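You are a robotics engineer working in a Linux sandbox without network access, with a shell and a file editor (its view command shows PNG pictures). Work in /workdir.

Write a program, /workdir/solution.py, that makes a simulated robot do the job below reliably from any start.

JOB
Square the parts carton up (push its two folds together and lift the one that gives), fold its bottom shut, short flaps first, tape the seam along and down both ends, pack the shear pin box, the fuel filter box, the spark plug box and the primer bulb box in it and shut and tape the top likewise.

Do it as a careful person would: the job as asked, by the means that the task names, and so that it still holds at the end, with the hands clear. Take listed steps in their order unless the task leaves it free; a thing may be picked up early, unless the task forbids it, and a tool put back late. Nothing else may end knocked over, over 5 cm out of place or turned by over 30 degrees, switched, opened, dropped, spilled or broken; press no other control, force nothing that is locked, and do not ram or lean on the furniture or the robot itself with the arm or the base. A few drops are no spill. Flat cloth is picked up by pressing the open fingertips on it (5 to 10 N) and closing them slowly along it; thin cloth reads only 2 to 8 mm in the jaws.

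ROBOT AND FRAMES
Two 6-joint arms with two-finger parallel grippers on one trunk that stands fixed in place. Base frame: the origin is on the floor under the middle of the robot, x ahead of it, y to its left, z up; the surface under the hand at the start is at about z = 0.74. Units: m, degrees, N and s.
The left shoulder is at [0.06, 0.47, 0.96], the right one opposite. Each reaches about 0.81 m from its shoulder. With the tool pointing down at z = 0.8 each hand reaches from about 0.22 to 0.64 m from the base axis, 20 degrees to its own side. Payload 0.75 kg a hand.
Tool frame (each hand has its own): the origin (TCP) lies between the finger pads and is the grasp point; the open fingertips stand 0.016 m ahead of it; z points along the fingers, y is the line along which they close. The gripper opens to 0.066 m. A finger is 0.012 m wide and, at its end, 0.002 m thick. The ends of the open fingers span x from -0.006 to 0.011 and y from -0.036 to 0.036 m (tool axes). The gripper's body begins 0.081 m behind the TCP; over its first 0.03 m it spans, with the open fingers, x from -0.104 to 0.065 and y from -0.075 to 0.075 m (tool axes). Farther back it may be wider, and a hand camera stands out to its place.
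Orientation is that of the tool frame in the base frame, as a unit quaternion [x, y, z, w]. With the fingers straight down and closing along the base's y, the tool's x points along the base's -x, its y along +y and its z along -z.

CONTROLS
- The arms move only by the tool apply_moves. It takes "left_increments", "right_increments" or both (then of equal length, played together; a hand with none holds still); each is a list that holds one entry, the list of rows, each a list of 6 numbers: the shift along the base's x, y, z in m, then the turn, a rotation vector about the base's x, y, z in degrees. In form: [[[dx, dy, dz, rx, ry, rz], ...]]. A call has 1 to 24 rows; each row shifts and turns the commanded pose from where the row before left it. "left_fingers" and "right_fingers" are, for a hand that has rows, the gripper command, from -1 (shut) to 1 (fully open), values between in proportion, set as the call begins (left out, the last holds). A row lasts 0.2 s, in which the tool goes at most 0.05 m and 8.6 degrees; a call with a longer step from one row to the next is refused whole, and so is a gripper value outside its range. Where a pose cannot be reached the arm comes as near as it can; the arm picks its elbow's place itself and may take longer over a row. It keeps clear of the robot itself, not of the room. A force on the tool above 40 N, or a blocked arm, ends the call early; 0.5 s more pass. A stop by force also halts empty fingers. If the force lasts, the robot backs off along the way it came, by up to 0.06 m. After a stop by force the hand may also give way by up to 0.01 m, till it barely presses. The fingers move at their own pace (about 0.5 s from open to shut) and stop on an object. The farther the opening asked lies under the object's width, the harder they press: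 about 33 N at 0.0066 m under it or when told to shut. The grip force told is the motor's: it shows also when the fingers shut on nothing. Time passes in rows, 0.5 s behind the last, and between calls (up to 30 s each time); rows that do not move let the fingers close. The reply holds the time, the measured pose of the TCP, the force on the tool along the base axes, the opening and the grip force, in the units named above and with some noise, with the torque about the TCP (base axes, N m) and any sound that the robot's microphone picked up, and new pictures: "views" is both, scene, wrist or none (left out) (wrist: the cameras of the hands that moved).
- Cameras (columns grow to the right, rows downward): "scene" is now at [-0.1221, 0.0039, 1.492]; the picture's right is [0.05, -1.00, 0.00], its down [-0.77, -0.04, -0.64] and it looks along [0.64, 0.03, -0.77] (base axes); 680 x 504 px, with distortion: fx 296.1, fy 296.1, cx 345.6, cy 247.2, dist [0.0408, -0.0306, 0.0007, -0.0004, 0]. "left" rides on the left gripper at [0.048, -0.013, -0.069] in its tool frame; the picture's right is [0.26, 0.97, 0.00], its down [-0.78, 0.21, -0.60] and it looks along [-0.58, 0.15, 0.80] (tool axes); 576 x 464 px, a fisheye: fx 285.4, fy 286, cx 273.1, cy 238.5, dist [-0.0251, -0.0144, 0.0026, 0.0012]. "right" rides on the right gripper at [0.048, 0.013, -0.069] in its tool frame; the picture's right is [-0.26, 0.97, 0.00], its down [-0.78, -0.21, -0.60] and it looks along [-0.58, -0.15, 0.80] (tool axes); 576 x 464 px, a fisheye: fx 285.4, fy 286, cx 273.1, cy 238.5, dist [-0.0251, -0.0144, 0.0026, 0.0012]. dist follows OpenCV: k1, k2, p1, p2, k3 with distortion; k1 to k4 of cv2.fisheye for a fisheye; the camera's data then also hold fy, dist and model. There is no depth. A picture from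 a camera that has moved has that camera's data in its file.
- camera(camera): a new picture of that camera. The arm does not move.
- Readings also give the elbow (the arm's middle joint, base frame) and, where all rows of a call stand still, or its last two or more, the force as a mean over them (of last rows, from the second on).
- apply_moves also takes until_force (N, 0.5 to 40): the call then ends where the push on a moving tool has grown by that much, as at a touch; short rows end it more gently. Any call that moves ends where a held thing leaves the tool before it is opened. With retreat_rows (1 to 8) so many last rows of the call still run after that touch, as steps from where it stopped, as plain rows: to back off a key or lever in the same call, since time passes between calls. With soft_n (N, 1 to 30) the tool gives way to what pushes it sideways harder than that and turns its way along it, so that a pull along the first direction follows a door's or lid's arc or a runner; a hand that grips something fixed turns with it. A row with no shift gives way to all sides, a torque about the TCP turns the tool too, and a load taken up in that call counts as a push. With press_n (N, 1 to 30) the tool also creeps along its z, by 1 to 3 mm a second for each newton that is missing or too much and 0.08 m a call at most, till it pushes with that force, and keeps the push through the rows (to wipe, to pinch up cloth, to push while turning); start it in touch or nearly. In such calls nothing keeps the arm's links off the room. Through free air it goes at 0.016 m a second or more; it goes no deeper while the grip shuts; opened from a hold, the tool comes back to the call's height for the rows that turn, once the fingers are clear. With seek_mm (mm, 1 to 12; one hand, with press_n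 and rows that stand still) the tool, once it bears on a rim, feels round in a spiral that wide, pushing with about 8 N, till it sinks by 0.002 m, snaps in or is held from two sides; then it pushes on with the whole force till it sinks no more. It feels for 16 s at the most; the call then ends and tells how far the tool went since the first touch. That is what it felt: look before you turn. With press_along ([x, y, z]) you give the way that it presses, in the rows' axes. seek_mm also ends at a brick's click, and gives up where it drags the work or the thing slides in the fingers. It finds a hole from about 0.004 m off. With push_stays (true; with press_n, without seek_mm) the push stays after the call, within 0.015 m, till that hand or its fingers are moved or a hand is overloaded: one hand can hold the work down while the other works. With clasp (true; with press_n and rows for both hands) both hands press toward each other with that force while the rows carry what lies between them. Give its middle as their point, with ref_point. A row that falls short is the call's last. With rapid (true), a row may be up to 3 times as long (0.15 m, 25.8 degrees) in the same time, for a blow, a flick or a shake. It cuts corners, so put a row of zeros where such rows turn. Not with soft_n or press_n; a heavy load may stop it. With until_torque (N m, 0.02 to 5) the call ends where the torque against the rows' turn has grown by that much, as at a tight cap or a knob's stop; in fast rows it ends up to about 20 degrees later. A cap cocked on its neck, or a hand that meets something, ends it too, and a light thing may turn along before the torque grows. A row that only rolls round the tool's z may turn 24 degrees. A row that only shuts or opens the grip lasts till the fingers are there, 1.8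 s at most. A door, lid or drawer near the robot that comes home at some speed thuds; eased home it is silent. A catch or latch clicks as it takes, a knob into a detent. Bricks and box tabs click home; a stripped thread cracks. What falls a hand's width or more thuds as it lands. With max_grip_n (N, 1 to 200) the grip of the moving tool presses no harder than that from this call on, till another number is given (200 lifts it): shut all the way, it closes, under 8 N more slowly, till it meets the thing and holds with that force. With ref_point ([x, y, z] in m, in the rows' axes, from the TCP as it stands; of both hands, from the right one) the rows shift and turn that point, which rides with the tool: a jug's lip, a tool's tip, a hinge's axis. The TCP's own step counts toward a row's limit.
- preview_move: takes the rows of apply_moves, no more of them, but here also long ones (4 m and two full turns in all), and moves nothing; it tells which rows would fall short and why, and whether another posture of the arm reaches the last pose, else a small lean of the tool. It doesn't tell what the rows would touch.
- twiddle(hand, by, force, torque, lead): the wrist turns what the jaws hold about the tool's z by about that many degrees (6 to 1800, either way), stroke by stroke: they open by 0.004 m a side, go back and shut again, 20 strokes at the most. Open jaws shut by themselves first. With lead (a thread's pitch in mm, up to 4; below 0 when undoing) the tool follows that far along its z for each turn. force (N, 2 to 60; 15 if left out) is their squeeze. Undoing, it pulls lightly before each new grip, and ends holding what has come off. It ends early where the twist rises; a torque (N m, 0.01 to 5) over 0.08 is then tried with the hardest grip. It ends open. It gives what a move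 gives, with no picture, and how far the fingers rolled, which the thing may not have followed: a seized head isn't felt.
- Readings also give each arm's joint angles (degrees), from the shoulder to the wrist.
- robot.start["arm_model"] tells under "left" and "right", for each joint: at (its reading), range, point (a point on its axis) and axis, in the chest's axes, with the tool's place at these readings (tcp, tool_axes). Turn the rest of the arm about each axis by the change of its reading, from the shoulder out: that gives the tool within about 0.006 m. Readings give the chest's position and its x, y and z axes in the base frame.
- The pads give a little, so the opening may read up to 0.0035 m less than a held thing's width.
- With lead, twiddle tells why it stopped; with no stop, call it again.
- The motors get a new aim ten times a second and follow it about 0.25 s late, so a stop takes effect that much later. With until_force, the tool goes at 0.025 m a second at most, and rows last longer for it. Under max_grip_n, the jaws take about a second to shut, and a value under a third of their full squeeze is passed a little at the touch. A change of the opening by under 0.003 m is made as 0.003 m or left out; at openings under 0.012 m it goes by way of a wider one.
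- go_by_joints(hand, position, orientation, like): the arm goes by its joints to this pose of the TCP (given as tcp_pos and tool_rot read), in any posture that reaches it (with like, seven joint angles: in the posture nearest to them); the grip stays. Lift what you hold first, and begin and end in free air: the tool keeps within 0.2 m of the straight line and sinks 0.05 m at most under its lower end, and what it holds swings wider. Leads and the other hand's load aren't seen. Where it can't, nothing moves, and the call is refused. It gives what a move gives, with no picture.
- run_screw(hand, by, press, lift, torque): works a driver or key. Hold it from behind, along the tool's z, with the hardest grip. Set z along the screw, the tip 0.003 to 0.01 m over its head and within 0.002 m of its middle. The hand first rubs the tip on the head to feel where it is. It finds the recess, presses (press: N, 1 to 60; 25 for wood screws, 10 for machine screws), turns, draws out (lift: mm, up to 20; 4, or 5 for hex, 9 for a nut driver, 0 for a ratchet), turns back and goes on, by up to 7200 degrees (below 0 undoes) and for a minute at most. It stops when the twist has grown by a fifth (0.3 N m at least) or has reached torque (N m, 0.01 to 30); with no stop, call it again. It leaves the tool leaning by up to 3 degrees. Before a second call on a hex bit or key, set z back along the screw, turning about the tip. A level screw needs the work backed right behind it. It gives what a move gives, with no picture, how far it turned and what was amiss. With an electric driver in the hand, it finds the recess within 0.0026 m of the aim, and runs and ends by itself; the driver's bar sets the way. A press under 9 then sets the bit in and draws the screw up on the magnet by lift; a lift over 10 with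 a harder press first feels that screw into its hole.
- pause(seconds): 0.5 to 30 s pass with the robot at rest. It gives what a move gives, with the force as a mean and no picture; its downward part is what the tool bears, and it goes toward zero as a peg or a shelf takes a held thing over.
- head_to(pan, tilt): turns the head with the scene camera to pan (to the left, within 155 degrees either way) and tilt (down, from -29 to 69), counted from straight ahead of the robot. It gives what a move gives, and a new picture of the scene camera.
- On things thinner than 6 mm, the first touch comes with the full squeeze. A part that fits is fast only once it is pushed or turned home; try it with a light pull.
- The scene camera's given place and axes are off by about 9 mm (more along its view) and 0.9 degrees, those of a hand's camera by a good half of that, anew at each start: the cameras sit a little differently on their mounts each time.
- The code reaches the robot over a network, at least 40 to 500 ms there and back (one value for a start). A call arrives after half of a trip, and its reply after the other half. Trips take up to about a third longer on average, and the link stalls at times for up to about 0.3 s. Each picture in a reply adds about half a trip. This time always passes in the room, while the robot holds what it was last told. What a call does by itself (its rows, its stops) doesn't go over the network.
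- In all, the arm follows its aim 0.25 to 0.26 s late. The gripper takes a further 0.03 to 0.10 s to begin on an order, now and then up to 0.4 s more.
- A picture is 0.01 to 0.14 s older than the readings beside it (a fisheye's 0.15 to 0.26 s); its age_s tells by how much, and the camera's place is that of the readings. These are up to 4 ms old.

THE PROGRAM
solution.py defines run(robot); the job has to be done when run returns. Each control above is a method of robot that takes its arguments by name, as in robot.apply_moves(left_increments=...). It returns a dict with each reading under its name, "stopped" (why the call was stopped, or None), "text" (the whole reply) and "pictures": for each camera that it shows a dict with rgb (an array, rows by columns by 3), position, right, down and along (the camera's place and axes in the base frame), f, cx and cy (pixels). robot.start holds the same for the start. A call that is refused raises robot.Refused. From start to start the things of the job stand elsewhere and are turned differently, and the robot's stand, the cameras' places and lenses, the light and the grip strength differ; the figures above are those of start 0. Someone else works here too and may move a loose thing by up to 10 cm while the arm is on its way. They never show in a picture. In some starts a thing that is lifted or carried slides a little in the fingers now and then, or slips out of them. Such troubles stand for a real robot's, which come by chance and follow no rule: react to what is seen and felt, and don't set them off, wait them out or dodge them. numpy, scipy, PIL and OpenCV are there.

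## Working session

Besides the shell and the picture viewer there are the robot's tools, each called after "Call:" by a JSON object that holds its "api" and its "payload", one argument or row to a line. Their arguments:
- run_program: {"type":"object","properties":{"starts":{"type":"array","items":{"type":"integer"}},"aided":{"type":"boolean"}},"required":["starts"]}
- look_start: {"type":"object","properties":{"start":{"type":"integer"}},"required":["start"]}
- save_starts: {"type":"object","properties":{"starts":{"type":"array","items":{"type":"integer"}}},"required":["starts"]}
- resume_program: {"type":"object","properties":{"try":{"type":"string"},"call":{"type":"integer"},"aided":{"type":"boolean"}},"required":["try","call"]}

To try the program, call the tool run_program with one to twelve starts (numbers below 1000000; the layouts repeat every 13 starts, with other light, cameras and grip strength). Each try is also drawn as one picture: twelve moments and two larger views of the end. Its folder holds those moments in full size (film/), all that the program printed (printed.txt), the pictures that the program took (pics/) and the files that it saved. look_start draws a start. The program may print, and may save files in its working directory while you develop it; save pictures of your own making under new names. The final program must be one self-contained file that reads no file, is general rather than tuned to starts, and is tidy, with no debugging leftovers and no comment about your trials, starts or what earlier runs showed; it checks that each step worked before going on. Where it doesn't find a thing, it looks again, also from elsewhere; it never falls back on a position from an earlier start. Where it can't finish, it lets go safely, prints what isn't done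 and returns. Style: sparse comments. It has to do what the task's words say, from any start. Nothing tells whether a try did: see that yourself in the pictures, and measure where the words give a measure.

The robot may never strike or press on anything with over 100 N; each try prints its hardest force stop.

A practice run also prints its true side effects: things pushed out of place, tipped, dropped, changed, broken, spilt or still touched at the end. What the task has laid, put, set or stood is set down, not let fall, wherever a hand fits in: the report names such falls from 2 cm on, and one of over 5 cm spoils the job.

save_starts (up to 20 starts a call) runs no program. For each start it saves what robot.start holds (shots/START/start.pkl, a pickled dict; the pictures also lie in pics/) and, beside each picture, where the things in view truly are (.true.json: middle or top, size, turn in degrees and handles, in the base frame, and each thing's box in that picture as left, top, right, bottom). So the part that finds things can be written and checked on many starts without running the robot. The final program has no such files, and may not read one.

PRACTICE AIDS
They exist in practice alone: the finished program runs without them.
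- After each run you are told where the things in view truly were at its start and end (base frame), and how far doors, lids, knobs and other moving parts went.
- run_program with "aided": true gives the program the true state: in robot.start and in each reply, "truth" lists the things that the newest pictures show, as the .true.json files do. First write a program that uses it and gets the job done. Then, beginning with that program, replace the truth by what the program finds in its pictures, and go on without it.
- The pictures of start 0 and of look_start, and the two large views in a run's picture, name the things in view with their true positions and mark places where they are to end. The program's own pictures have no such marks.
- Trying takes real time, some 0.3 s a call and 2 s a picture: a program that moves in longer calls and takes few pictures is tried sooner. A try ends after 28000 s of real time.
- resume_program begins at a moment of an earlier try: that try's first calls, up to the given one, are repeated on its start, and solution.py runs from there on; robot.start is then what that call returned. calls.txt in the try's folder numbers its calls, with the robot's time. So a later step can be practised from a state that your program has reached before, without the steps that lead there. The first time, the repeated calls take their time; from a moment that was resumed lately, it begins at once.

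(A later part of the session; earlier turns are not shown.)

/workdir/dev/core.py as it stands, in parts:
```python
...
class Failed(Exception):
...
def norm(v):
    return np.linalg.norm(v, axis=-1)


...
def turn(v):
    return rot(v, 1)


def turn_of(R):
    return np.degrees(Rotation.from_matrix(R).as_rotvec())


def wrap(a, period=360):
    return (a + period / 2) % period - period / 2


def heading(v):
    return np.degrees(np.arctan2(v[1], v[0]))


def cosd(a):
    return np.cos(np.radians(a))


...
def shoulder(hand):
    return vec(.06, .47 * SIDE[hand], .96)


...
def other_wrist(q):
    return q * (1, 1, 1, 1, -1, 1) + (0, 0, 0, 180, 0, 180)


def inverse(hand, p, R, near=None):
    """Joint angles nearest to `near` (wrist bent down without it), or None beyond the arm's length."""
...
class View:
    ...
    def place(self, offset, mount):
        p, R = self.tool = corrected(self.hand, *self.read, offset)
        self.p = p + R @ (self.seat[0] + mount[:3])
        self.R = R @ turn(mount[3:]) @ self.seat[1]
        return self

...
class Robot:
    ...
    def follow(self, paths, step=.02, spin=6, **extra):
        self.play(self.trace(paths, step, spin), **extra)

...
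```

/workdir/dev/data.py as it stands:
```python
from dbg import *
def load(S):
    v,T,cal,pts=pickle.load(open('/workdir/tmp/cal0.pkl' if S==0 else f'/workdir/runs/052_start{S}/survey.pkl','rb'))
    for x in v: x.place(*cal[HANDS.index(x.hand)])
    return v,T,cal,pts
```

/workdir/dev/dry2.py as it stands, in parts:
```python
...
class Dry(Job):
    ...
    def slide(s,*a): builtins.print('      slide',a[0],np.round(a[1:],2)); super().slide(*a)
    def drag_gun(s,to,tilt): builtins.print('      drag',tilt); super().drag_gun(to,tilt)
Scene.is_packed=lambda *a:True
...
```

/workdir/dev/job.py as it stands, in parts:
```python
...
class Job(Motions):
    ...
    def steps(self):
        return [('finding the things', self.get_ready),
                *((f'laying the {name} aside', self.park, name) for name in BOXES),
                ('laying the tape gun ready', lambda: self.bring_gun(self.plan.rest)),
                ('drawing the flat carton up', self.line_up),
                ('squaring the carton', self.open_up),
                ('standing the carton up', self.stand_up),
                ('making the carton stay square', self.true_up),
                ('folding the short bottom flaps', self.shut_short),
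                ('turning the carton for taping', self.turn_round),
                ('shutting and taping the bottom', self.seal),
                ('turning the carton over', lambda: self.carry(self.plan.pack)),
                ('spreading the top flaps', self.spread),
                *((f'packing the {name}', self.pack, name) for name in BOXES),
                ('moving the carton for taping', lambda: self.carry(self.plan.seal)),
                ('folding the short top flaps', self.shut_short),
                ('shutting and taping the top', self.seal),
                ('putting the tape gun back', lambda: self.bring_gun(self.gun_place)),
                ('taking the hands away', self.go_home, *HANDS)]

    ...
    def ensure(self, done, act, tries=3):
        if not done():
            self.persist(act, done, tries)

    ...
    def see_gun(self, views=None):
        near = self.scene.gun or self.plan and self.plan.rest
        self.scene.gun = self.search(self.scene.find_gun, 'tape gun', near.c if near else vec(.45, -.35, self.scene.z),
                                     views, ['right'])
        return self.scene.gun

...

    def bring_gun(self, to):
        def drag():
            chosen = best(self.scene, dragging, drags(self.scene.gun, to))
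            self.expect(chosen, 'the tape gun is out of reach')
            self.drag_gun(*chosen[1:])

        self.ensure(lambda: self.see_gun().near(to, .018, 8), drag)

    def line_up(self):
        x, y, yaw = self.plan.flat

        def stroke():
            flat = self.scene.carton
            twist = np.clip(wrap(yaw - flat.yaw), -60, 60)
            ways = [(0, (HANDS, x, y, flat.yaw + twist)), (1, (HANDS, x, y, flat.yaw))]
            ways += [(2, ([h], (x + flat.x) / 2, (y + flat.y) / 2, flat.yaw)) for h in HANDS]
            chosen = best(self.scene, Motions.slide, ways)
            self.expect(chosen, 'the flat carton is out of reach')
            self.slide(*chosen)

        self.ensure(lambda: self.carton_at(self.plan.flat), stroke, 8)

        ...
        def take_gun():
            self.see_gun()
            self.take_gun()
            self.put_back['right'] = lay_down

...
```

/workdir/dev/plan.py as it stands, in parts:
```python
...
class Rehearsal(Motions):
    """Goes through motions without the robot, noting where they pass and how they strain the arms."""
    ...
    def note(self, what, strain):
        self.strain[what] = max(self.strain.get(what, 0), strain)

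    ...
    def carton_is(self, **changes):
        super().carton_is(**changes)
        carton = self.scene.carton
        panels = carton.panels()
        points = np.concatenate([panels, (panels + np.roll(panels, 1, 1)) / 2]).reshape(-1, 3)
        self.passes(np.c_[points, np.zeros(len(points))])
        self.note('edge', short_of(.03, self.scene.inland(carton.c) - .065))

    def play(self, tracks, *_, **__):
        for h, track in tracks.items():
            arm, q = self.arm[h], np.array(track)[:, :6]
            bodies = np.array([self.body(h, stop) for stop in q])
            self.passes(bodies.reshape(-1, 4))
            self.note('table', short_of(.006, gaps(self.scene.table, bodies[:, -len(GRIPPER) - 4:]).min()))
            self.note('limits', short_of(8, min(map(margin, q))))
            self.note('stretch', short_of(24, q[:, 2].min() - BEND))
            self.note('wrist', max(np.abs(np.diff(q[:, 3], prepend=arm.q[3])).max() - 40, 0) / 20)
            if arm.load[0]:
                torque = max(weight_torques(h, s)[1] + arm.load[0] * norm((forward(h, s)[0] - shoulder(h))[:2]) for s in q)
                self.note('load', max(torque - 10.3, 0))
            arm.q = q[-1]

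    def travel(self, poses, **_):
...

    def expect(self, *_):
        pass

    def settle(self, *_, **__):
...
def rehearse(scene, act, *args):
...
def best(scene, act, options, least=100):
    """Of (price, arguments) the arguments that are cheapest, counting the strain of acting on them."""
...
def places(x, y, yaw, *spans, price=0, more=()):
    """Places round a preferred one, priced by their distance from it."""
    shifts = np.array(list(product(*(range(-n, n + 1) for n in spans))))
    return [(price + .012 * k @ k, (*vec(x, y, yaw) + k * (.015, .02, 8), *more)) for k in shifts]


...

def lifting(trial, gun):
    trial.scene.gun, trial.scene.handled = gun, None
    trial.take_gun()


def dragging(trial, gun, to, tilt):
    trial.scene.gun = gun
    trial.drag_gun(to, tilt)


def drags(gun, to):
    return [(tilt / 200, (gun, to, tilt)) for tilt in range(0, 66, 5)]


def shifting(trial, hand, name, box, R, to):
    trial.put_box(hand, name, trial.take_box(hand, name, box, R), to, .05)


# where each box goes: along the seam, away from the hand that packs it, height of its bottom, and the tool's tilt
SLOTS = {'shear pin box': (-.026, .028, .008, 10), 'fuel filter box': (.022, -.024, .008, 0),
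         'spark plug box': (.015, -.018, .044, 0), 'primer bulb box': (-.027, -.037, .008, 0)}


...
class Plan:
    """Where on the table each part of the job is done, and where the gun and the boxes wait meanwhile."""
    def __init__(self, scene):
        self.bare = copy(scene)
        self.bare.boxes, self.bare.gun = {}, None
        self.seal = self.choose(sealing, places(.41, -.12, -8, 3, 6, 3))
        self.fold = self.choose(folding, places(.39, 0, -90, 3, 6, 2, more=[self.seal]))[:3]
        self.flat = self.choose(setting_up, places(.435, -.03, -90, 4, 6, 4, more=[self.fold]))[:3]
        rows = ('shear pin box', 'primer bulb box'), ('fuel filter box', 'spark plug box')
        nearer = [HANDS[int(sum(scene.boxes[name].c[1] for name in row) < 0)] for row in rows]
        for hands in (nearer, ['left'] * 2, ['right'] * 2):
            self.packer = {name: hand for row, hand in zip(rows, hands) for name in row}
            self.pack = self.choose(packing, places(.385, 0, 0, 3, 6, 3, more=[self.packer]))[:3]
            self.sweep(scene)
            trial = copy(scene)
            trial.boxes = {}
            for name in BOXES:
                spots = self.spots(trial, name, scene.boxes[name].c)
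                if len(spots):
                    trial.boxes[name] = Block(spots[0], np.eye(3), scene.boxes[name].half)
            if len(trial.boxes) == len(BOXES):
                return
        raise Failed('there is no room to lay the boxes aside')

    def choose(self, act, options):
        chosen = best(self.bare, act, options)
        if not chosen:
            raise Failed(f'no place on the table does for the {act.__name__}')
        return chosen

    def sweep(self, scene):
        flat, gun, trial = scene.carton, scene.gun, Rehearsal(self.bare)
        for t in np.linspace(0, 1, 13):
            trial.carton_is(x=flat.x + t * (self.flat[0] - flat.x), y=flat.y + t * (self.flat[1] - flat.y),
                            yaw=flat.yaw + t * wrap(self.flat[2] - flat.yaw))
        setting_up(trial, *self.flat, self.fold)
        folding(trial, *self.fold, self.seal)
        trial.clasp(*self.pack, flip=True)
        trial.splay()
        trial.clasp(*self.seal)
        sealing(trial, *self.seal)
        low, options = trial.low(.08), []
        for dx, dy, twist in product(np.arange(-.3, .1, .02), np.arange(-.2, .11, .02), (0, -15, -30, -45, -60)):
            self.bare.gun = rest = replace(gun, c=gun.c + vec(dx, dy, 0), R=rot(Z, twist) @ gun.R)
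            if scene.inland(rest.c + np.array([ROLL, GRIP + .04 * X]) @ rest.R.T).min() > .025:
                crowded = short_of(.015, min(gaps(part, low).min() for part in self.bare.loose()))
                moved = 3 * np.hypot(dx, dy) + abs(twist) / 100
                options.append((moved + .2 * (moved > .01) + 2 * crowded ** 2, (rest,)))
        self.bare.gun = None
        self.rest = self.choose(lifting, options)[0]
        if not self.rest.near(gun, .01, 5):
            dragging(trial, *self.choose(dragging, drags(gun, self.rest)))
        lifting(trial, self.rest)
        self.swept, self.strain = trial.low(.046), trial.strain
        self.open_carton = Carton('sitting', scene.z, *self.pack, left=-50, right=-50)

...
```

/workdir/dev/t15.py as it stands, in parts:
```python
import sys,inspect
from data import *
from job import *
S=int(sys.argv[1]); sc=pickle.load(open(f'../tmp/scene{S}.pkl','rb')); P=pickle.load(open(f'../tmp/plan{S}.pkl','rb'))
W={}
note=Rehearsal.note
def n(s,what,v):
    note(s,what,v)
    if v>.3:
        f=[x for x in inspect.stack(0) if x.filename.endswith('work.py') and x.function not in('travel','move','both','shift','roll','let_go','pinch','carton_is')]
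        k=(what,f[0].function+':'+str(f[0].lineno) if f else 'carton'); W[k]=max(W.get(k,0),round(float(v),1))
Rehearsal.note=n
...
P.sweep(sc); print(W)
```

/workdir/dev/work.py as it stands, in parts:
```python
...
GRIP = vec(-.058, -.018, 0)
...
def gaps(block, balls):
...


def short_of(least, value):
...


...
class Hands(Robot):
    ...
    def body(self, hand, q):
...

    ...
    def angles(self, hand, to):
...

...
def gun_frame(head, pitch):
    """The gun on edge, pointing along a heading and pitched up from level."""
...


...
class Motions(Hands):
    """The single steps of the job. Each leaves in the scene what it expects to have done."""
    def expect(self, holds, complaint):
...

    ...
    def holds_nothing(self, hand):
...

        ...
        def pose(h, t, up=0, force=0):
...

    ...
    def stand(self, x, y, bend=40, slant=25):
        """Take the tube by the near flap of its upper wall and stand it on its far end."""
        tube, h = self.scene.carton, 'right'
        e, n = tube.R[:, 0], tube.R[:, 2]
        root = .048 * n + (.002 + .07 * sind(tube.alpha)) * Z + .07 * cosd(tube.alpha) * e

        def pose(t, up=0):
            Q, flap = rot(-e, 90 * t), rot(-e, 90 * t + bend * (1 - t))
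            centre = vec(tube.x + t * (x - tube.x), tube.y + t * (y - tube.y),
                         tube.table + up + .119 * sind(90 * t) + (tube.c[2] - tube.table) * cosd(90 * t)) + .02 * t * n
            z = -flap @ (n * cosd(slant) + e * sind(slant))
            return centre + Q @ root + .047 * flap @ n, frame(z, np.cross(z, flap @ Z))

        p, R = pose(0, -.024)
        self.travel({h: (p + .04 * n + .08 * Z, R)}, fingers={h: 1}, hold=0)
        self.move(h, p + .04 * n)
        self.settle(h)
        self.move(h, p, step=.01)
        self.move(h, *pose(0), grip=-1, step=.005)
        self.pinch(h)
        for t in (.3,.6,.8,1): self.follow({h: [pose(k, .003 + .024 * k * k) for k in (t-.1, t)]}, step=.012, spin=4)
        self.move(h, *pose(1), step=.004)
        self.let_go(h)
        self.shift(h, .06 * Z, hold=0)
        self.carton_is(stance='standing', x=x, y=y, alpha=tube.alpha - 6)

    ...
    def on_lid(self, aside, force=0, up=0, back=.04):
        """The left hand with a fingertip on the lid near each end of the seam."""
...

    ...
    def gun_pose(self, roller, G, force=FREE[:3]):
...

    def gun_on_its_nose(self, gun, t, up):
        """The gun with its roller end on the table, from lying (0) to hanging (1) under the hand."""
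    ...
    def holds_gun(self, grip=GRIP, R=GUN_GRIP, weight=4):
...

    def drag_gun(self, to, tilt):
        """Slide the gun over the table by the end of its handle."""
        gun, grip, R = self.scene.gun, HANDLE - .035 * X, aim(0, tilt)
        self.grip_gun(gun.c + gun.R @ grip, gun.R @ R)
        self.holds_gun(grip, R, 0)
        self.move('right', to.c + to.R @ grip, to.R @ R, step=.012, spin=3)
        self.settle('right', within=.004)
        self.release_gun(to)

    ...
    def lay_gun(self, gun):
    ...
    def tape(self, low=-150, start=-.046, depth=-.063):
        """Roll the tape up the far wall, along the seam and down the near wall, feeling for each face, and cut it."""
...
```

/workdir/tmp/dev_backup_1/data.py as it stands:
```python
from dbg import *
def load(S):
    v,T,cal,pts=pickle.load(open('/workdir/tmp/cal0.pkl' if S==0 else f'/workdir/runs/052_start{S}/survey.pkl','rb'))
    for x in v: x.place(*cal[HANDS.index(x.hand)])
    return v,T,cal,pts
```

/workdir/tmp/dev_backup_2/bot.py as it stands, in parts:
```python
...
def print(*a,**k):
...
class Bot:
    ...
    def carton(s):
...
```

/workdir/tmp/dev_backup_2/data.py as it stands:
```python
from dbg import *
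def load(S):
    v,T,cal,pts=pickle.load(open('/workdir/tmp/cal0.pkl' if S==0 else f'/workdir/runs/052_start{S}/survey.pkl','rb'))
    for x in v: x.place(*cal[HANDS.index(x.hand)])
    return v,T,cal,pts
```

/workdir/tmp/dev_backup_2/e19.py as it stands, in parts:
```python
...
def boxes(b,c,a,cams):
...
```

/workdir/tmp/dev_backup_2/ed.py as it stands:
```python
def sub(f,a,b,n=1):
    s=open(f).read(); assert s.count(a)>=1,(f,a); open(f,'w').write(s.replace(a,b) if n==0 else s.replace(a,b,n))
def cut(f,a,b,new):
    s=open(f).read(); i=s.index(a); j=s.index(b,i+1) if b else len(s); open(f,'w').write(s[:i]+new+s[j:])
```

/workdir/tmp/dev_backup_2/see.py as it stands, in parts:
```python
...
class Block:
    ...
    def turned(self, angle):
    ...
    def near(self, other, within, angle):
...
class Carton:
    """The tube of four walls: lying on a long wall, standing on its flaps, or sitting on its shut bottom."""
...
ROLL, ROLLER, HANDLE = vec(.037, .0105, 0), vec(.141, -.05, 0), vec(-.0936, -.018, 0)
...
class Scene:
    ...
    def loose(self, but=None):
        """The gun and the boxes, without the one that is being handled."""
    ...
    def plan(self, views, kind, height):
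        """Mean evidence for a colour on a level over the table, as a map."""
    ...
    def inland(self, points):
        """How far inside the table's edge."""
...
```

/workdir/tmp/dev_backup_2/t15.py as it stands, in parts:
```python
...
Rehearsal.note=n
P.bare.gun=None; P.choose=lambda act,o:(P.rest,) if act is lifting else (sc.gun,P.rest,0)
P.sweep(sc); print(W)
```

```bash
cd /workdir/dev && python3 - <<'E'
from ed import *
sub('work.py'," * cosd(90 * t)) + .02 * t * n"," * cosd(90 * t))")
sub('work.py',"        for t in (.3,.6,.8,1): self.follow({h: [pose(k, .003 + .024 * k * k) for k in (t-.1, t)]}, step=.012, spin=4)\n","        self.follow({h: [pose(t, .003 + .024 * t * t) for t in np.linspace(.1, 1, 10)]}, step=.012, spin=4, hold=4)\n")
sub('plan.py',"places(.41, -.12, -8, 3, 6, 3)","places(.41, -.09, -14, 3, 6, 3)")
sub('plan.py',"short_of(.03, self.scene.inland(carton.c) - .065)","short_of(.03, self.scene.inland(carton.c) - .055)")
sub('plan.py','''def dragging(trial, gun, to, tilt):
    trial.scene.gun = gun
    trial.drag_gun(to, tilt)


def drags(gun, to):
    return [(tilt / 200, (gun, to, tilt)) for tilt in range(0, 66, 5)]
''','''def dragging(trial, gun, to, tilt):
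    trial.scene.gun = gun
    trial.drag_gun(to, tilt)


def drags(gun, to):
    return [(tilt / 200, (gun, to, tilt)) for tilt in range(0, 66, 5)]


def fetching(trial, gun, rest):
    lifting(trial, rest)
    trial.holds_nothing('right')
    if not rest.near(gun, .01, 5):
        chosen = best(trial.scene, dragging, drags(gun, rest))
        trial.expect(chosen, 'the tape gun is out of reach')
        dragging(trial, *chosen)
''')
sub('plan.py','''    def expect(self, *_):
        pass
''','''    def expect(self, *_):
        pass
''')
sub('plan.py',"        trial.expect(chosen, 'the tape gun is out of reach')\n        dragging(trial, *chosen)","        if not chosen:\n            raise Failed('the tape gun is out of reach')\n        dragging(trial, *chosen)")
sub('plan.py',"2 * crowded ** 2, (rest,)))","2 * crowded ** 2, (gun, rest)))")
sub('plan.py','''        self.rest = self.choose(lifting, options)[0]
        if not self.rest.near(gun, .01, 5):
            dragging(trial, *self.choose(dragging, drags(gun, self.rest)))
        lifting(trial, self.rest)
''','''        self.rest = self.choose(fetching, options)[1]
        fetching(trial, gun, self.rest)
''')
E
(NEW=1 MC=0 timeout 560 python3 dry2.py 0 1 2 3 4 5 6 > ../tmp/d1.txt 2>&1 &  NEW=1 MC=0 timeout 560 python3 dry2.py 7 8 9 10 11 12 > ../tmp/d2.txt 2>&1; wait); cat ../tmp/d1.txt ../tmp/d2.txt | grep -v "^      \|slide\|drag " | cut -c1-220
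```

```text
layout 0
   flat (0.435,-0.030,-90) fold (0.390,0.000,-90) seal (0.410,-0.090,-14) pack (0.385,0.000,0) rrll rest [ 8 -2] -6 {'table': 1.3}
   1 FAILED shutting and taping the bottom | the right hand does not reach  | trace:310 < follow:315 < lay_gun:469 < shut_and_tape:261 < persist:34
   19s
layout 1
   flat (0.435,-0.030,-90) fold (0.390,0.000,-90) seal (0.410,-0.090,-14) pack (0.385,0.000,0) rrll rest [ 0 -2] -10 {'table': 1.7}
   1 FAILED shutting and taping the bottom | the right hand does not reach  | trace:310 < follow:315 < lay_gun:469 < shut_and_tape:261 < persist:34
   37s
layout 2
   flat (0.435,-0.030,-90) fold (0.390,0.000,-90) seal (0.410,-0.090,-14) pack (0.385,0.000,0) rrll rest [-4  0] -33 {'leaflet': 0.9, 'table': 1.6}
   > not yet: it does not come out right
   1 FAILED shutting and taping the bottom | the right hand does not reach  | trace:310 < follow:315 < take_gun:460 < take_gun:253 < persist:34
   31s
layout 3
   flat (0.450,-0.030,-90) fold (0.390,0.020,-90) seal (0.410,-0.010,-22) pack (0.385,0.020,0) llll rest [-10  -4] 7 {'table': 1.9}
   > not yet: it does not come out right
   1 FAILED laying the primer bulb box aside | the primer bulb box is out of reach | shift:281 < shift:198 < persist:34 < persist:37 < ensure:45
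   62s
layout 4
   flat (0.450,-0.030,-90) fold (0.390,0.000,-90) seal (0.410,-0.090,-14) pack (0.385,0.000,0) rrll rest [0 4] -6 {'table': 1.9}
   1 FAILED shutting and taping the bottom | the right hand does not reach  | trace:310 < follow:315 < lay_gun:469 < shut_and_tape:261 < persist:34
   49s
layout 5
   flat (0.450,-0.030,-90) fold (0.390,0.000,-90) seal (0.410,-0.090,-14) pack (0.385,0.000,0) rrll rest [0 6] -14 {'platform': 0.3, 'table': 2.1}
   > not yet: it does not come out right
   1 FAILED shutting and taping the bottom | the right hand does not reach  | trace:310 < follow:315 < take_gun:460 < take_gun:253 < persist:34
   59s
layout 6
   1 FAILED plan | no place on the table does for the fetching | choose:221 < sweep:243 < __init__:207 < <module>:57
   86s
layout 7
   flat (0.450,-0.030,-90) fold (0.390,0.000,-90) seal (0.410,-0.090,-14) pack (0.385,0.000,0) rrll rest [0 0] -8 {'table': 2.0}
   1 FAILED shutting and taping the bottom | the right hand does not reach  | trace:310 < follow:315 < lay_gun:469 < shut_and_tape:261 < persist:34
   55s
layout 8
   flat (0.435,-0.030,-90) fold (0.390,0.000,-90) seal (0.410,-0.090,-14) pack (0.385,0.000,0) rrll rest [0 2] 0 {'table': 1.4}
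   1 FAILED shutting and taping the bottom | the right hand does not reach  | trace:310 < follow:315 < take_gun:460 < take_gun:253 < persist:34
   21s
layout 9
   flat (0.435,-0.010,-90) fold (0.390,0.000,-90) seal (0.380,-0.150,-14) pack (0.385,0.000,0) rrll rest [4 4] 2 {'leaflet': 1.0, 'platform': 0.8, 'table': 1.6, 'wrist': 0.7}
   1 FAILED shutting and taping the bottom | the right hand does not reach  | trace:310 < follow:315 < lay_gun:469 < shut_and_tape:261 < persist:34
   69s
layout 10
   flat (0.435,-0.030,-90) fold (0.390,0.000,-90) seal (0.410,-0.090,-14) pack (0.385,0.000,0) rrll rest [ 6 -4] -20 {'table': 1.4}
   1 FAILED shutting and taping the bottom | the right hand does not reach  | trace:310 < follow:315 < lay_gun:469 < shut_and_tape:261 < persist:34
   23s
layout 11
   flat (0.435,-0.030,-90) fold (0.390,0.000,-90) seal (0.410,-0.090,-14) pack (0.385,0.000,0) rrll rest [ 2 -4] -8 {'table': 1.7}
   1 FAILED shutting and taping the bottom | the right hand does not reach  | trace:310 < follow:315 < lay_gun:469 < shut_and_tape:261 < persist:34
   33s
layout 12
   flat (0.435,-0.030,-90) fold (0.390,0.000,-90) seal (0.410,-0.090,-14) pack (0.385,0.000,0) rrll rest [2 0] -6 {'table': 1.2}
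   1 FAILED shutting and taping the bottom | the right hand does not reach  | trace:310 < follow:315 < take_gun:460 < take_gun:253 < persist:34
   13s
```

```bash
cd /workdir/dev && cat > t18.py <<'E'
import sys
from data import *
from job import *
S=int(sys.argv[1]); sc=pickle.load(open(f'../tmp/scene{S}.pkl','rb')); P=pickle.load(open(f'../tmp/plan{S}.pkl','rb'))
t=Rehearsal(P.bare); g=P.rest; q=None
print(g.c,g.yaw)
for k in np.linspace(0,1,11):
    p,R,_=t.gun_on_its_nose(g,k,.002); q=inverse('right',p,R,q)
    b=t.body('right',q); gp=gaps(sc.table,b); print(round(k,1),p.round(3),q.round(),gp.argmin(),gp.min().round(3))
t.scene.carton=Carton('standing',sc.z,*P.seal)
t.arm['left'].q=t.angles('left',t.on_lid(0)); t.holds_gun()
pl=t.play
def play(tr,*a,**k):
    pl(tr,*a,**k)
    if 'right' in tr: print(t.arm['right'].q.round(), round(t.strain['table'],1))
t.play=play; t.tape()
E
python3 t18.py 0; sed -i 's/P.choose=lambda act,o:(P.rest,) if act is lifting else (sc.gun,P.rest,0)/P.choose=lambda act,o:(0,P.rest)/' t15.py; python3 t15.py 0
```

```text
[ 0.5285 -0.4291  0.7717] -5.584399230076782
0.0 [ 0.469 -0.441  0.774] [   8.   25.  135. -154.   21.  -14.] 0 0.015
0.1 [ 0.469 -0.441  0.797] [   6.   19.  133. -151.    9.   -8.] 3 0.033
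0.2 [ 0.469 -0.441  0.822] [   4.   14.  131. -162.   -2.   12.] 3 0.053
0.3 [ 0.469 -0.441  0.848] [   1.   10.  129. -150.  -12.   11.] 3 0.075
0.4 [ 0.469 -0.441  0.874] [  -2.    7.  126. -146.  -22.   17.] 3 0.098
0.5 [ 0.469 -0.441  0.897] [  -5.    5.  124. -142.  -30.   24.] 3 0.12
0.6 [ 0.469 -0.441  0.918] [  -7.    3.  122. -138.  -37.   31.] 3 0.141
0.7 [ 0.469 -0.441  0.935] [ -10.    3.  121. -133.  -42.   37.] 3 0.159
0.8 [ 0.469 -0.441  0.948] [ -12.    2.  121. -127.  -46.   43.] 3 0.174
0.9 [ 0.469 -0.441  0.956] [ -14.    2.  121. -121.  -49.   49.] 3 0.185
1.0 [ 0.469 -0.441  0.958] [ -16.    2.  123. -113.  -50.   53.] 3 0.192
[ 26.  23.  58.  36.  62. -61.] 0
[ 26.  21.  73.  41.  51. -71.] 0
[ 28.  19.  77.  41.  49. -71.] 0
[ 28.  19.  62.  34.  61. -59.] 0
[ 30.  14.  72.  35.  55. -61.] 0
[ 28.  17.  67.  39.  63. -56.] 0
[ 28.  17.  67.  39.  63. -56.] 0
[ 43.  -1.  91.  32.  48. -46.] 0
[101.   3. 118. -88.  56.  50.] 0
[100.   3. 119. -88.  55.  50.] 0
[100.   6. 121. -92.  55.  56.] 0
[100.   9. 123. -95.  56.  63.] 0
[ 77.  -7. 119. -55.  24.  30.] 0
[ 77. -11. 101. -26.  40.   1.] 0
{('table', 'square:274'): 0.6, ('table', 'clasp:537'): 1.3, ('table', 'clasp:538'): 1.3}
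```

```bash
cd /workdir/dev && cat > t19.py <<'E'
import sys
from data import *
from job import *
sc=pickle.load(open(f'../tmp/scene0.pkl','rb'))
t=Rehearsal(sc)
def nose(gun,k,up,H,pitch=-105):
    G = turn(k * turn_of(gun_frame(H, pitch) @ gun.R.T)) @ gun.R
    roller = gun.c + gun.R @ GRIP + G @ (ROLLER - GRIP)
    n = .0125 * norm(G[2, :2]) + .029 * abs(G[2, 2])
    return t.gun_pose(vec(*roller[:2], sc.z + n + up), G)
for S in range(13):
    s=pickle.load(open(f'../tmp/scene{S}.pkl','rb')); g=s.gun; gp=g.c+g.R@GRIP
    print(S,g.c[:2].round(2),round(g.yaw),'grip dist',norm((gp-shoulder('right'))[:2]).round(2),'rel',round(g.yaw-heading(gp-shoulder('right'))))
for x in (.45,.55,.65):
  for yaw in (40,20,0,-20,-40,-60):
    g=Block(vec(x,-.45,sc.z+.029),rot(Z,yaw),vec(.154,.063,.029)); o=[]
    for H in (120,150,180,210,240,270):
        best_=None
        for br in (0,1):
            q=inverse('right',*nose(g,0,0,H)[:2]); q=wrap(other_wrist(q)) if br else q; Q=[q]
            for k in np.linspace(0,1,31): 
                q=inverse('right',*nose(g,k,0,H)[:2],q); Q.append(q)
                if q is None: break
            if q is None: continue
            Q=np.array(Q); m=min(map(margin,Q))
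            if Q[-1,4]>0: best_=f'{"+-"[br]}m{m:4.0f} s{np.abs(Q[:,4]).min():3.0f} {Q[-1,3]:4.0f}{Q[-1,5]:5.0f}'
        o.append(best_ or ' '*21)
    print(x,f'{yaw:3}',' | '.join(o))
E
python3 t19.py
```

```text
0 [ 0.45 -0.41] 9 grip dist 0.34 rel 4
1 [ 0.52 -0.45] 20 grip dist 0.42 rel 22
2 [ 0.53 -0.65] 12 grip dist 0.46 rel 39
3 [ 0.79 -0.18] 37 grip dist 0.73 rel 18
4 [ 0.53 -0.48] 9 grip dist 0.42 rel 14
5 [ 0.46 -0.53] 16 grip dist 0.36 rel 30
6 [ 0.81 -0.18] 51 grip dist 0.76 rel 33
7 [ 0.48 -0.43] 22 grip dist 0.37 rel 22
8 [ 0.54 -0.42] 0 grip dist 0.43 rel -5
9 [ 0.49 -0.41] 2 grip dist 0.38 rel -4
10 [ 0.39 -0.47] 25 grip dist 0.29 rel 34
11 [ 0.43 -0.38] 7 grip dist 0.32 rel -4
12 [ 0.5  -0.44] 9 grip dist 0.39 rel 9
0.45  40 +m -64 s 30   78  239 | +m -50 s 35   63  225 | +m -40 s 35   49  215 | +m -29 s 34   37  204 | +m -13 s 33   23  188 | +m   1 s 32    5  167
0.45  20 +m -65 s 28   78  240 | +m -50 s 25   63  225 | +m -39 s 22   50  214 | +m -28 s 21   37  203 | +m -13 s 19   23  188 | +m   4 s 18    6  168
0.45   0 +m-115 s 14 -282  243 | +m-137 s 10 -295  226 | +m-152 s  7 -309  215 | +m-162 s  6 -322  204 | +m-170 s  4 -336  189 | -m -23 s  3    8  170
0.45 -20 +m  29 s  5   78 -113 | +m  30 s  8   66 -133 | +m  23 s 10   52 -144 | +m  15 s 12   39 -155 | +m   6 s 13   26 -169 | +m -12 s 14   10 -187
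0.45 -40 +m  29 s 15   80 -111 | +m  39 s 24   68 -131 | +m  32 s 26   54 -143 | +m  22 s 27   41 -153 | +m   9 s 28   28 -166 | +m -10 s 29   12 -185
0.45 -60 +m  31 s 11   82 -110 | +m  40 s 36   70 -129 | +m  34 s 39   56 -141 | +m  24 s 41   43 -151 | +m  11 s 42   30 -164 | +m  -7 s 43   14 -182
0.55  40 +m -71 s 26   75  246 | +m -59 s 34   62  234 | +m -50 s 34   51  225 | +m -41 s 34   41  216 | +m -30 s 34   34  205 |                      
0.55  20 +m -70 s 22   77  245 | +m -58 s 21   64  233 | +m -49 s 19   51  224 | +m -39 s 19   41  214 | +m -26 s 18   30  201 |                      
0.55   0 +m-119 s  9 -281  245 | +m-143 s  6 -295  233 | +m-157 s  4 -308  224 | +m-165 s  3 -319  214 | -m -29 s  4   30  200 | -m -27 s  3   12  176
0.55 -20 +m  42 s  8   80 -114 | +m  38 s 11   66 -126 | +m  28 s 13   53 -136 | +m  19 s 14   42 -145 | +m   3 s 14   31 -159 | +m -15 s 15   14 -181
0.55 -40 +m  38 s 15   81 -112 | +m  38 s 28   67 -125 | +m  38 s 29   54 -134 | +m  27 s 30   43 -144 | +m   4 s 31   33 -156 | +m -16 s 32   17 -177
0.55 -60 +m  32 s 12   79 -108 | +m  32 s 41   68 -123 | +m  32 s 45   55 -132 | +m  28 s 46   44 -141 | +m   3 s 47   35 -153 |                      
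0.65  40 +m -89 s 26   61  264 | +m -72 s 37   58  247 | +m -65 s 37   51  240 |                       |                       |                      
0.65  20 +m -87 s 18   63  262 | +m -70 s 18   59  245 | +m -62 s 18   51  237 |                       |                       |                      
0.65   0 +m-140 s  2 -295  262 | -m -69 s  1   60  244 | -m -61 s  1   52  236 |                       |                       |                      
0.65 -20 +m  33 s 15   64  -96 | +m  33 s 17   61 -115 | +m  32 s 17   52 -124 | +m   9 s 17   49 -125 |                       |                      
0.65 -40 +m  28 s 16   61  -91 | +m  28 s 35   61 -114 | +m  28 s 36   53 -123 | +m   8 s 36   50 -123 |                       |                      
0.65 -60 +m  19 s 15   55  -83 | +m  19 s 47   61 -111 | +m  19 s 55   53 -120 |                       |                       |                      
```

```bash
cd /workdir/dev && python3 - <<'E'
from ed import *
cut('plan.py','def lifting(trial, gun):','def shifting(','''def lifting(trial, gun):
    trial.scene.gun = gun
    trial.take_gun()
    trial.lay_gun(gun)


def next_drag(scene, to):
    """The longest stroke that drags the gun toward a place."""
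    gun = scene.gun
    ways = [(2 * (1 - t) + tilt / 200, (replace(gun.turned(t * wrap(to.yaw - gun.yaw)), c=gun.c + t * (to.c - gun.c)), tilt))
            for t in (1, .75, .5) for tilt in range(0, 66, 5)]
    chosen = best(scene, Motions.drag_gun, ways, 5)
    if not chosen:
        raise Failed('the tape gun is out of reach')
    return chosen


''')
cut('plan.py',"        for dx, dy, twist in product(","        self.swept, self.strain","""        for dx, dy, aside in product(np.arange(-.3, .1, .02), np.arange(-.2, .11, .02), (30, 40, 55)):
            c = gun.c + vec(dx, dy, 0)
            self.bare.gun = rest = Block(c, rot(Z, heading(c - shoulder('right')) - aside), gun.half)
            if scene.inland(c + np.array([ROLL, GRIP + .04 * X]) @ rest.R.T).min() > .025:
                crowded = short_of(.015, min(gaps(part, low).min() for part in self.bare.loose()))
                options.append((3 * np.hypot(dx, dy) + aside / 200 + 2 * crowded ** 2, (rest,)))
        self.bare.gun = None
        self.rest, = self.choose(lifting, options)
        trial.scene.gun = gun
        for to in (self.rest, gun):
            while not trial.scene.gun.near(to, .01, 5):
                trial.drag_gun(*next_drag(trial.scene, to))
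        lifting(trial, self.rest)
""")
sub('plan.py',"""                self.note('load', max(torque - 10.3, 0))
""","""                self.note('load', max(torque - 10.3, 0))
                self.note('wrist', 2 * short_of(18, np.abs(q[:, 4]).min()))
""")
cut('job.py',"    def bring_gun(self, to):","    def line_up(","""    def bring_gun(self, to):
        self.ensure(lambda: self.see_gun().near(to, .018, 6), lambda: self.drag_gun(*next_drag(self.scene, to)), 6)

""")
sub('dry2.py',"builtins.print('      drag',tilt)","builtins.print('      drag',tilt,to.c[:2].round(2),round(to.yaw))")
E
(NEW=1 MC=0 timeout 560 python3 dry2.py 0 1 2 3 4 5 6 > ../tmp/d1.txt 2>&1 &  NEW=1 MC=0 timeout 560 python3 dry2.py 7 8 9 10 11 12 > ../tmp/d2.txt 2>&1; wait); cat ../tmp/d1.txt ../tmp/d2.txt | grep -v "^      [lr]\|slide" | cut -c1-220
```

```text
layout 0
   flat (0.435,-0.030,-90) fold (0.390,0.000,-90) seal (0.410,-0.090,-14) pack (0.385,0.000,0) rrll rest [8 0] -23 {'table': 1.3}
      drag 0 [ 0.53 -0.41] -23
      drag 0 [ 0.45 -0.41] 9
   22s
layout 1
   flat (0.435,-0.030,-90) fold (0.390,0.000,-90) seal (0.410,-0.090,-14) pack (0.385,0.000,0) rrll rest [0 0] -27 {'table': 1.7}
      drag 0 [ 0.52 -0.45] -27
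      drag 0 [ 0.52 -0.45] 20
   37s
layout 2
   flat (0.435,-0.030,-90) fold (0.390,0.000,-90) seal (0.410,-0.090,-14) pack (0.385,0.000,0) rrll rest [0 0] -51 {'leaflet': 0.9, 'table': 1.6}
      drag 0 [ 0.53 -0.65] -51
   > not yet: it does not come out right
      drag 0 [ 0.53 -0.65] 12
   30s
layout 3
   flat (0.450,-0.030,-90) fold (0.390,0.020,-90) seal (0.410,-0.010,-22) pack (0.385,0.020,0) llll rest [-10  -6] -10 {'table': 1.9}
   > not yet: it does not come out right
   1 FAILED laying the primer bulb box aside | the primer bulb box is out of reach | shift:279 < shift:198 < persist:34 < persist:37 < ensure:45
   57s
layout 4
   flat (0.450,-0.030,-90) fold (0.390,0.000,-90) seal (0.410,-0.090,-14) pack (0.385,0.000,0) rrll rest [0 0] -31 {'table': 1.9}
      drag 0 [ 0.53 -0.48] -31
      drag 0 [ 0.53 -0.48] 9
   55s
layout 5
   flat (0.450,-0.030,-90) fold (0.390,0.000,-90) seal (0.410,-0.090,-14) pack (0.385,0.000,0) rrll rest [0 0] -48 {'platform': 0.3, 'table': 2.1}
      drag 0 [ 0.46 -0.53] -48
   > not yet: it does not come out right
      drag 0 [ 0.46 -0.53] 16
   71s
layout 6
   1 FAILED plan | the tape gun is out of reach | next_drag:146 < sweep:241 < __init__:201 < <module>:57
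   92s
layout 7
   flat (0.450,-0.030,-90) fold (0.390,0.000,-90) seal (0.410,-0.090,-14) pack (0.385,0.000,0) rrll rest [4 0] -35 {'table': 2.0}
      drag 0 [ 0.52 -0.43] -35
      drag 0 [ 0.48 -0.43] 22
   57s
layout 8
   flat (0.435,-0.030,-90) fold (0.390,0.000,-90) seal (0.410,-0.090,-14) pack (0.385,0.000,0) rrll rest [0 0] -24 {'table': 1.4}
      drag 0 [ 0.54 -0.42] -24
      drag 0 [ 0.54 -0.42] 0
   23s
layout 9
   flat (0.435,-0.010,-90) fold (0.390,0.000,-90) seal (0.380,-0.150,-14) pack (0.385,0.000,0) rrll rest [ 4 -2] -26 {'leaflet': 1.0, 'platform': 0.8, 'table': 1.6}
      drag 0 [ 0.53 -0.43] -26
      drag 0 [ 0.49 -0.41] 2
   68s
layout 10
   flat (0.435,-0.030,-90) fold (0.390,0.000,-90) seal (0.410,-0.090,-14) pack (0.385,0.000,0) rrll rest [ 2 -2] -43 {'table': 1.4}
      drag 0 [ 0.41 -0.49] -43
      drag 0 [ 0.39 -0.47] 25
   23s
layout 11
   flat (0.435,-0.030,-90) fold (0.390,0.000,-90) seal (0.410,-0.090,-14) pack (0.385,0.000,0) rrll rest [ -2 -10] -42 {'table': 1.7}
      drag 0 [ 0.41 -0.48] -42
      drag 0 [ 0.43 -0.38] 7
   43s
layout 12
   flat (0.435,-0.030,-90) fold (0.390,0.000,-90) seal (0.410,-0.090,-14) pack (0.385,0.000,0) rrll rest [2 0] -27 {'table': 1.2}
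      drag 0 [ 0.52 -0.44] -27
      drag 0 [ 0.5  -0.44] 9
   17s
```

```bash
cd /workdir/dev && cat > t20.py <<'E'
import sys
from data import *
from job import *
import plan
S=int(sys.argv[1]); sc=pickle.load(open(f'../tmp/scene{S}.pkl','rb'))
nd=plan.next_drag
def nd2(scene,to):
    gun=scene.gun; print('from',gun.c.round(2),round(gun.yaw),'to',to.c.round(2),round(to.yaw))
    try: r=nd(scene,to); print(' ok',r[1]); return r
    except Failed:
        for t in (.25,.5,1):
            print(t,[(tilt,{k:round(float(v),1) for k,v in rehearse(scene,Motions.drag_gun,replace(gun.turned(t * wrap(to.yaw - gun.yaw)), c=gun.c + t * (to.c - gun.c)),tilt).strain.items() if v>.2}) for tilt in range(20,76,10)])
        raise
plan.next_drag=nd2
print(sc.leaflet.c,sc.leaflet.yaw,sc.table.c,sc.table.yaw)
P=Plan(sc)
E
timeout 500 python3 t20.py 6 2>&1 | tail -12 | cut -c1-600
```

```text
  File "/workdir/dev/plan.py", line 201, in __init__
    self.sweep(scene)
    ~~~~~~~~~~^^^^^^^
  File "/workdir/dev/plan.py", line 241, in sweep
    trial.drag_gun(*next_drag(trial.scene, to))
                    ~~~~~~~~~^^^^^^^^^^^^^^^^^
  File "/workdir/dev/t20.py", line 9, in nd2
    try: r=nd(scene,to); print(' ok',r[1]); return r
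           ~~^^^^^^^^^^
  File "/workdir/dev/plan.py", line 146, in next_drag
    raise Failed('the tape gun is out of reach')
core.Failed: the tape gun is out of reach
```

```bash
cd /workdir/dev && timeout 500 python3 t20.py 6 2>/dev/null | tail -12 | cut -c1-600
```

```text
[0.5986 0.3425 0.8775] 32.0 [0.6222 0.2623 0.445 ] 44.887496610141255
from [ 0.81 -0.18  0.77] 51 to [ 0.69 -0.22  0.77] -8
0.25 [(20, {'reach': 30.0}), (30, {'reach': 30.0}), (40, {'reach': 30.0}), (50, {'limits': 0.7, 'reach': 30.0}), (60, {'limits': 0.6, 'reach': 30.0}), (70, {'limits': 0.8, 'reach': 30.0})]
0.5 [(20, {'reach': 30.0}), (30, {'reach': 30.0}), (40, {'reach': 30.0}), (50, {'limits': 0.7, 'reach': 30.0}), (60, {'limits': 0.6, 'reach': 30.0}), (70, {'limits': 0.8, 'reach': 30.0})]
1 [(20, {'reach': 30.0}), (30, {'reach': 30.0}), (40, {'reach': 30.0}), (50, {'limits': 0.7, 'reach': 30.0}), (60, {'limits': 0.6, 'reach': 30.0}), (70, {'limits': 0.8, 'reach': 30.0})]
```

```bash
cd /workdir/dev && cat > t21.py <<'E'
import sys
from data import *
from job import *
for S in (6,3):
  sc=pickle.load(open(f'../tmp/scene{S}.pkl','rb')); gun=sc.gun; print(S,gun.c,gun.yaw)
  to=Block(vec(.69,-.22,gun.c[2]),rot(Z,-8),gun.half)
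  for tilt in (40,50,60,70):
    for t in (0,.1,.25,.5,1):
        g=replace(gun.turned(t * wrap(to.yaw - gun.yaw)), c=gun.c + t * (to.c - gun.c)); p=g.c+g.R@(HANDLE-.035*X); R=g.R@aim(0,tilt)
        q=inverse('right',p,R); q2=inverse('right',p+.08*Z,R); print(tilt,t,p[:2].round(2),None if q is None else q.round(),None if q2 is None else q2.round())
E
python3 t21.py | head -22
```

```text
6 [ 0.8082 -0.1788  0.7686] 50.994529558698005
40 0 [ 0.74 -0.29] None None
40 0.1 [ 0.72 -0.29] [  9.  65.  47.  36.  40. -58.] [  9.  57.  47.  31.  46. -52.]
40 0.25 [ 0.69 -0.28] [ 12.  55.  67.  38.  25. -54.] [ 12.  47.  67.  29.  32. -44.]
40 0.5 [ 0.64 -0.26] [ 19.  47.  85.  10.   8. -11.] [19. 37. 85.  5. 18. -6.]
40 1 [ 0.56 -0.22] [ 36.  43.  92. -66.  29.  99.] [ 36.  34.  92. -52.  34.  82.]
50 0 [ 0.74 -0.29] [  6.  72.  36.  51.  44. -75.] [  6.  63.  39.  47.  48. -68.]
50 0.1 [ 0.72 -0.29] [  8.  63.  57.  61.  32. -83.] [  8.  54.  58.  52.  36. -72.]
50 0.25 [ 0.69 -0.28] [ 11.  54.  75.  79.  19. -95.] [ 11.  45.  76.  59.  22. -73.]
50 0.5 [ 0.64 -0.26] [  19.   47.   92.  168.    9. -170.] [ 19.  36.  93.  62.   2. -63.]
50 1 [ 0.56 -0.22] [ 38.  45.  96. -91.  33. 125.] [ 38.  34.  98. -77.  34. 108.]
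60 0 [ 0.74 -0.29] [  5.  72.  44.  73.  41. -96.] [  5.  61.  48.  67.  43. -88.]
60 0.1 [ 0.72 -0.29] [   6.   63.   62.   88.   33. -110.] [  6.  53.  65.  78.  34. -97.]
60 0.25 [ 0.69 -0.28] [  10.   56.   79.  117.   25. -133.] [  10.   45.   82.  101.   23. -115.]
60 0.5 [ 0.64 -0.26] [  19.   49.   96.  175.   25. -177.] [  19.   37.   98.  172.   16. -174.]
60 1 [ 0.56 -0.22] [  40.   48.   99. -108.   42.  142.] [ 40.  36. 101. -98.  40. 129.]
70 0 [ 0.74 -0.29] [   3.   74.   47.   92.   44. -113.] [   3.   62.   53.   87.   44. -106.]
70 0.1 [ 0.72 -0.29] [   5.   66.   64.  109.   39. -129.] [   5.   55.   69.  101.   38. -120.]
70 0.25 [ 0.69 -0.28] [  10.   58.   81.  135.   37. -151.] [  10.   47.   86.  127.   32. -141.]
70 0.5 [ 0.64 -0.26] [  19.   52.   98.  176.   40. -178.] [  19.   40.  102.  175.   32. -177.]
70 1 [ 0.56 -0.22] [  41.   52.   99. -117.   53.  153.] [  41.   39.  103. -111.   50.  143.]
3 [ 0.787  -0.1832  0.7686] 37.22103095487242
```

```bash
cd /workdir && python3 - <<'E'
import pickle,glob
s=pickle.load(open(glob.glob('shots/6/start.pkl')[0],'rb'))
for j in s['arm_model']['right']['joints'] if 'joints' in s['arm_model']['right'] else s['arm_model']['right']: print(j)
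E
ls shots; ls shots/6/pics
```

```text
at
range
point
axis
slides
tcp
tool_axes
0
1
10
11
12
13
15
16
19
2
29
3
4
42
5
6
7
8
9
000_left.json
000_left.png
000_left.true.json
000_right.json
000_right.png
000_right.true.json
000_scene.json
000_scene.png
000_scene.true.json
```

```bash
cd /workdir && python3 - <<'E'
import pickle,glob
s=pickle.load(open(glob.glob('shots/6/start.pkl')[0],'rb'))
print(s['arm_model']['right']['range'])
import json
for S in (6,19,3,16,29,42):
    T=json.load(open(f'shots/{S}/pics/000_scene.true.json'))
    T=T if isinstance(T,list) else T.get('things',T)
    print(S,[(t['name'][:9],t.get('centre'),t.get('yaw')) for t in T if 'gun' in t['name'] or 'primer' in t['name']])
E
```

```text
[[-175.0, 175.0], [-104.0, 70.0], [0.0, 0.0], [2.0, 178.0], [-175.0, 175.0], [-105.0, 126.0], [-175.0, 175.0]]
6 [('primer bu', [0.637, -0.066, 0.756], 137.0)]
19 [('primer bu', [0.637, -0.067, 0.756], 137.0)]
3 [('primer bu', [0.655, 0.09, 0.756], 6.0)]
16 [('primer bu', [0.655, 0.09, 0.756], 6.0)]
29 [('primer bu', [0.655, 0.09, 0.756], 6.0)]
42 [('primer bu', [0.655, 0.09, 0.756], 6.0)]
```

View /workdir/shots/6/pics/000_scene.png

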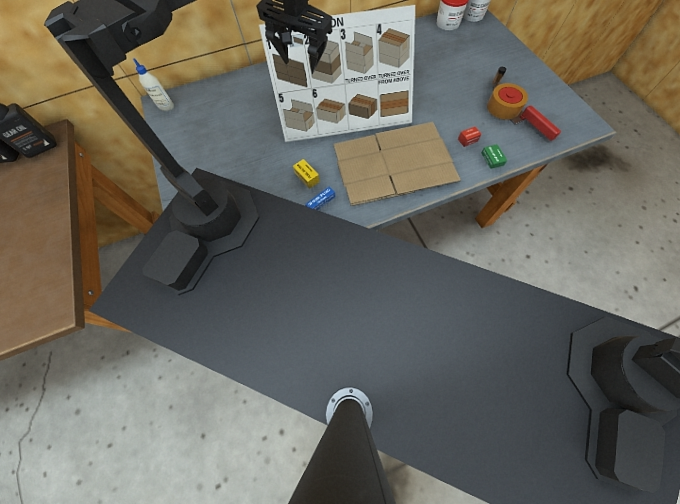

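```bash
cd /workdir/dev && cat > t21.py <<'E'
import sys
from data import *
from job import *
for S in (6,3):
  sc=pickle.load(open(f'../tmp/scene{S}.pkl','rb')); gun=sc.gun; print(S,gun.c,gun.yaw,load(S)[2][1][0])
  for back,up,skew in ((.035,0,0),(.045,0,0),(.048,.004,0),(.045,0,8),(.035,0,10)):
    o=[]
    for tilt in (40,45,50,55,60,65):
        p=gun.c+gun.R@(HANDLE-back*X+up*Z); R=gun.R@aim(-skew,tilt); q=inverse('right',p,R); o.append('   -   ' if q is None else f'{q[1]:3.0f}/{q[2]:3.0f}')
    print(back,up,skew,*o)
E
python3 t21.py
```

```text
6 [ 0.8082 -0.1788  0.7686] 50.994529558698005 [ 0.2443  0.3556 -0.4917 -0.8672 -0.4594 -1.2061]
0.035 0 0    -     75/ 29  72/ 36  72/ 41  72/ 44  72/ 46
0.045 0 0  74/ 28  71/ 36  70/ 42  69/ 46  70/ 48  70/ 50
0.048 0.004 0  72/ 31  70/ 38  69/ 44  68/ 47  68/ 50  69/ 51
0.045 0 8  69/ 39  67/ 46  66/ 51  65/ 54  66/ 57  66/ 59
0.035 0 10  71/ 35  68/ 43  67/ 48  66/ 52  66/ 55  67/ 57
3 [ 0.787  -0.1832  0.7686] 37.22103095487242 [-1.2549 -0.0729  0.0796  4.1981 -0.7434  2.3403]
0.035 0 0  58/ 62  57/ 67  56/ 70  57/ 73  57/ 75  58/ 77
0.045 0 0  56/ 66  55/ 70  55/ 74  55/ 76  56/ 78  57/ 80
0.048 0.004 0  55/ 67  54/ 71  54/ 75  54/ 77  55/ 79  56/ 81
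0.045 0 8  55/ 69  54/ 73  54/ 76  54/ 79  55/ 81  56/ 83
0.035 0 10  56/ 65  55/ 70  55/ 74  55/ 77  56/ 79  57/ 80
```

```bash
cd /workdir/dev && python3 - <<'E'
from ed import *
sub('work.py','''    def drag_gun(self, to, tilt):
        """Slide the gun over the table by the end of its handle."""
        gun, grip, R = self.scene.gun, HANDLE - .035 * X, aim(0, tilt)
''','''    def drag_gun(self, to, R):
        """Slide the gun over the table by the end of its handle."""
        gun, grip = self.scene.gun, HANDLE - .044 * X
''')
cut('plan.py',"    ways = [(2 * (1 - t) + tilt / 200","    chosen = best(scene, Motions.drag_gun","""    ways = [(2 * (1 - t) + tilt / 200 + abs(skew) / 20,
             (replace(gun.turned(t * wrap(to.yaw - gun.yaw)), c=gun.c + t * (to.c - gun.c)), aim(skew, tilt)))
            for t in (1, .75, .5, .25) for tilt in range(0, 61, 10) for skew in (0, -8, 8)]
""")
sub('job.py',"lambda: self.bring_gun(self.plan.rest))","lambda: self.bring_gun(self.plan.rest, .018, 6))")
sub('job.py',"lambda: self.bring_gun(self.gun_place))","lambda: self.bring_gun(self.gun_place, .028, 14))")
sub('job.py',"    def bring_gun(self, to):\n        self.ensure(lambda: self.see_gun().near(to, .018, 6),","    def bring_gun(self, to, *within):\n        self.ensure(lambda: self.see_gun().near(to, *within),")
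sub('dry2.py',"def drag_gun(s,to,tilt): builtins.print('      drag',tilt,to.c[:2].round(2),round(to.yaw)); super().drag_gun(to,tilt)","def drag_gun(s,to,R): builtins.print('      drag',round(np.degrees(np.arccos(-R[2,2]))),round(heading(R[:,1]))-90,to.c[:2].round(2),round(to.yaw)); super().drag_gun(to,R)")
E
cat > t22.py <<'E'
import sys
from data import *
from job import *
S=3; sc=pickle.load(open(f'../tmp/scene{S}.pkl','rb')); name='primer bulb box'; box=sc.boxes[name]
print({k:(b.c[:2].round(2),round(b.yaw)) for k,b in sc.boxes.items()},sc.carton)
for hand in HANDS:
  for k in (0,90,180,270):
    b=box.turned(k); b=replace(b,half=b.half[[1,0,2]]) if k%180 else b
    for tilt in (15,30,45,60):
        o=[]
        for lean in (0,-15,15):
            t=rehearse(sc,Motions.take_box,hand,name,b,rot(b.R[:,0],lean)@aim(b.yaw,tilt)); o.append({a:round(float(v),1) for a,v in t.strain.items() if v>.2})
        if any('reach' not in x for x in o): print(hand,k,tilt,o)
E
python3 t22.py; NEW=1 MC=0 timeout 400 python3 dry2.py 6 | cut -c1-200
```

```text
{'shear pin box': (array([ 0.59, -0.16]), -70), 'fuel filter box': (array([0.27, 0.28]), 141), 'spark plug box': (array([0.25, 0.13]), -24), 'primer bulb box': (array([0.66, 0.09]), 3)} Carton(stance='lying', table=np.float64(0.7396121921264052), x=np.float64(0.4702541535526604), y=np.float64(0.17845478678910198), yaw=np.float64(74.26000440076109), alpha=0, short=0, left=0, right=0)
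left 0 30 [{'reach': 30.0}, {'limits': 0.9}, {'reach': 30.0}]
left 0 45 [{'limits': 0.9, 'reach': 30.0}, {'limits': 0.2}, {'reach': 30.0}]
left 0 60 [{'table': 0.8, 'limits': 1.0}, {'table': 0.8, 'limits': 0.4}, {'limits': 0.6, 'reach': 30.0}]
layout 6
   flat (0.450,-0.010,-90) fold (0.405,0.020,-90) seal (0.410,0.010,-22) pack (0.400,0.060,0) llll rest [-12  -4] -8 {'leaflet': 0.5, 'edge': 1.1, 'table': 1.9, 'limits': 0.9, 'wrist': 0.6, 'load': 0.
   1 FAILED laying the shear pin box aside | the shear pin box is out of reach | shift:280 < shift:198 < persist:34 < persist:37 < ensure:45
   87s
```

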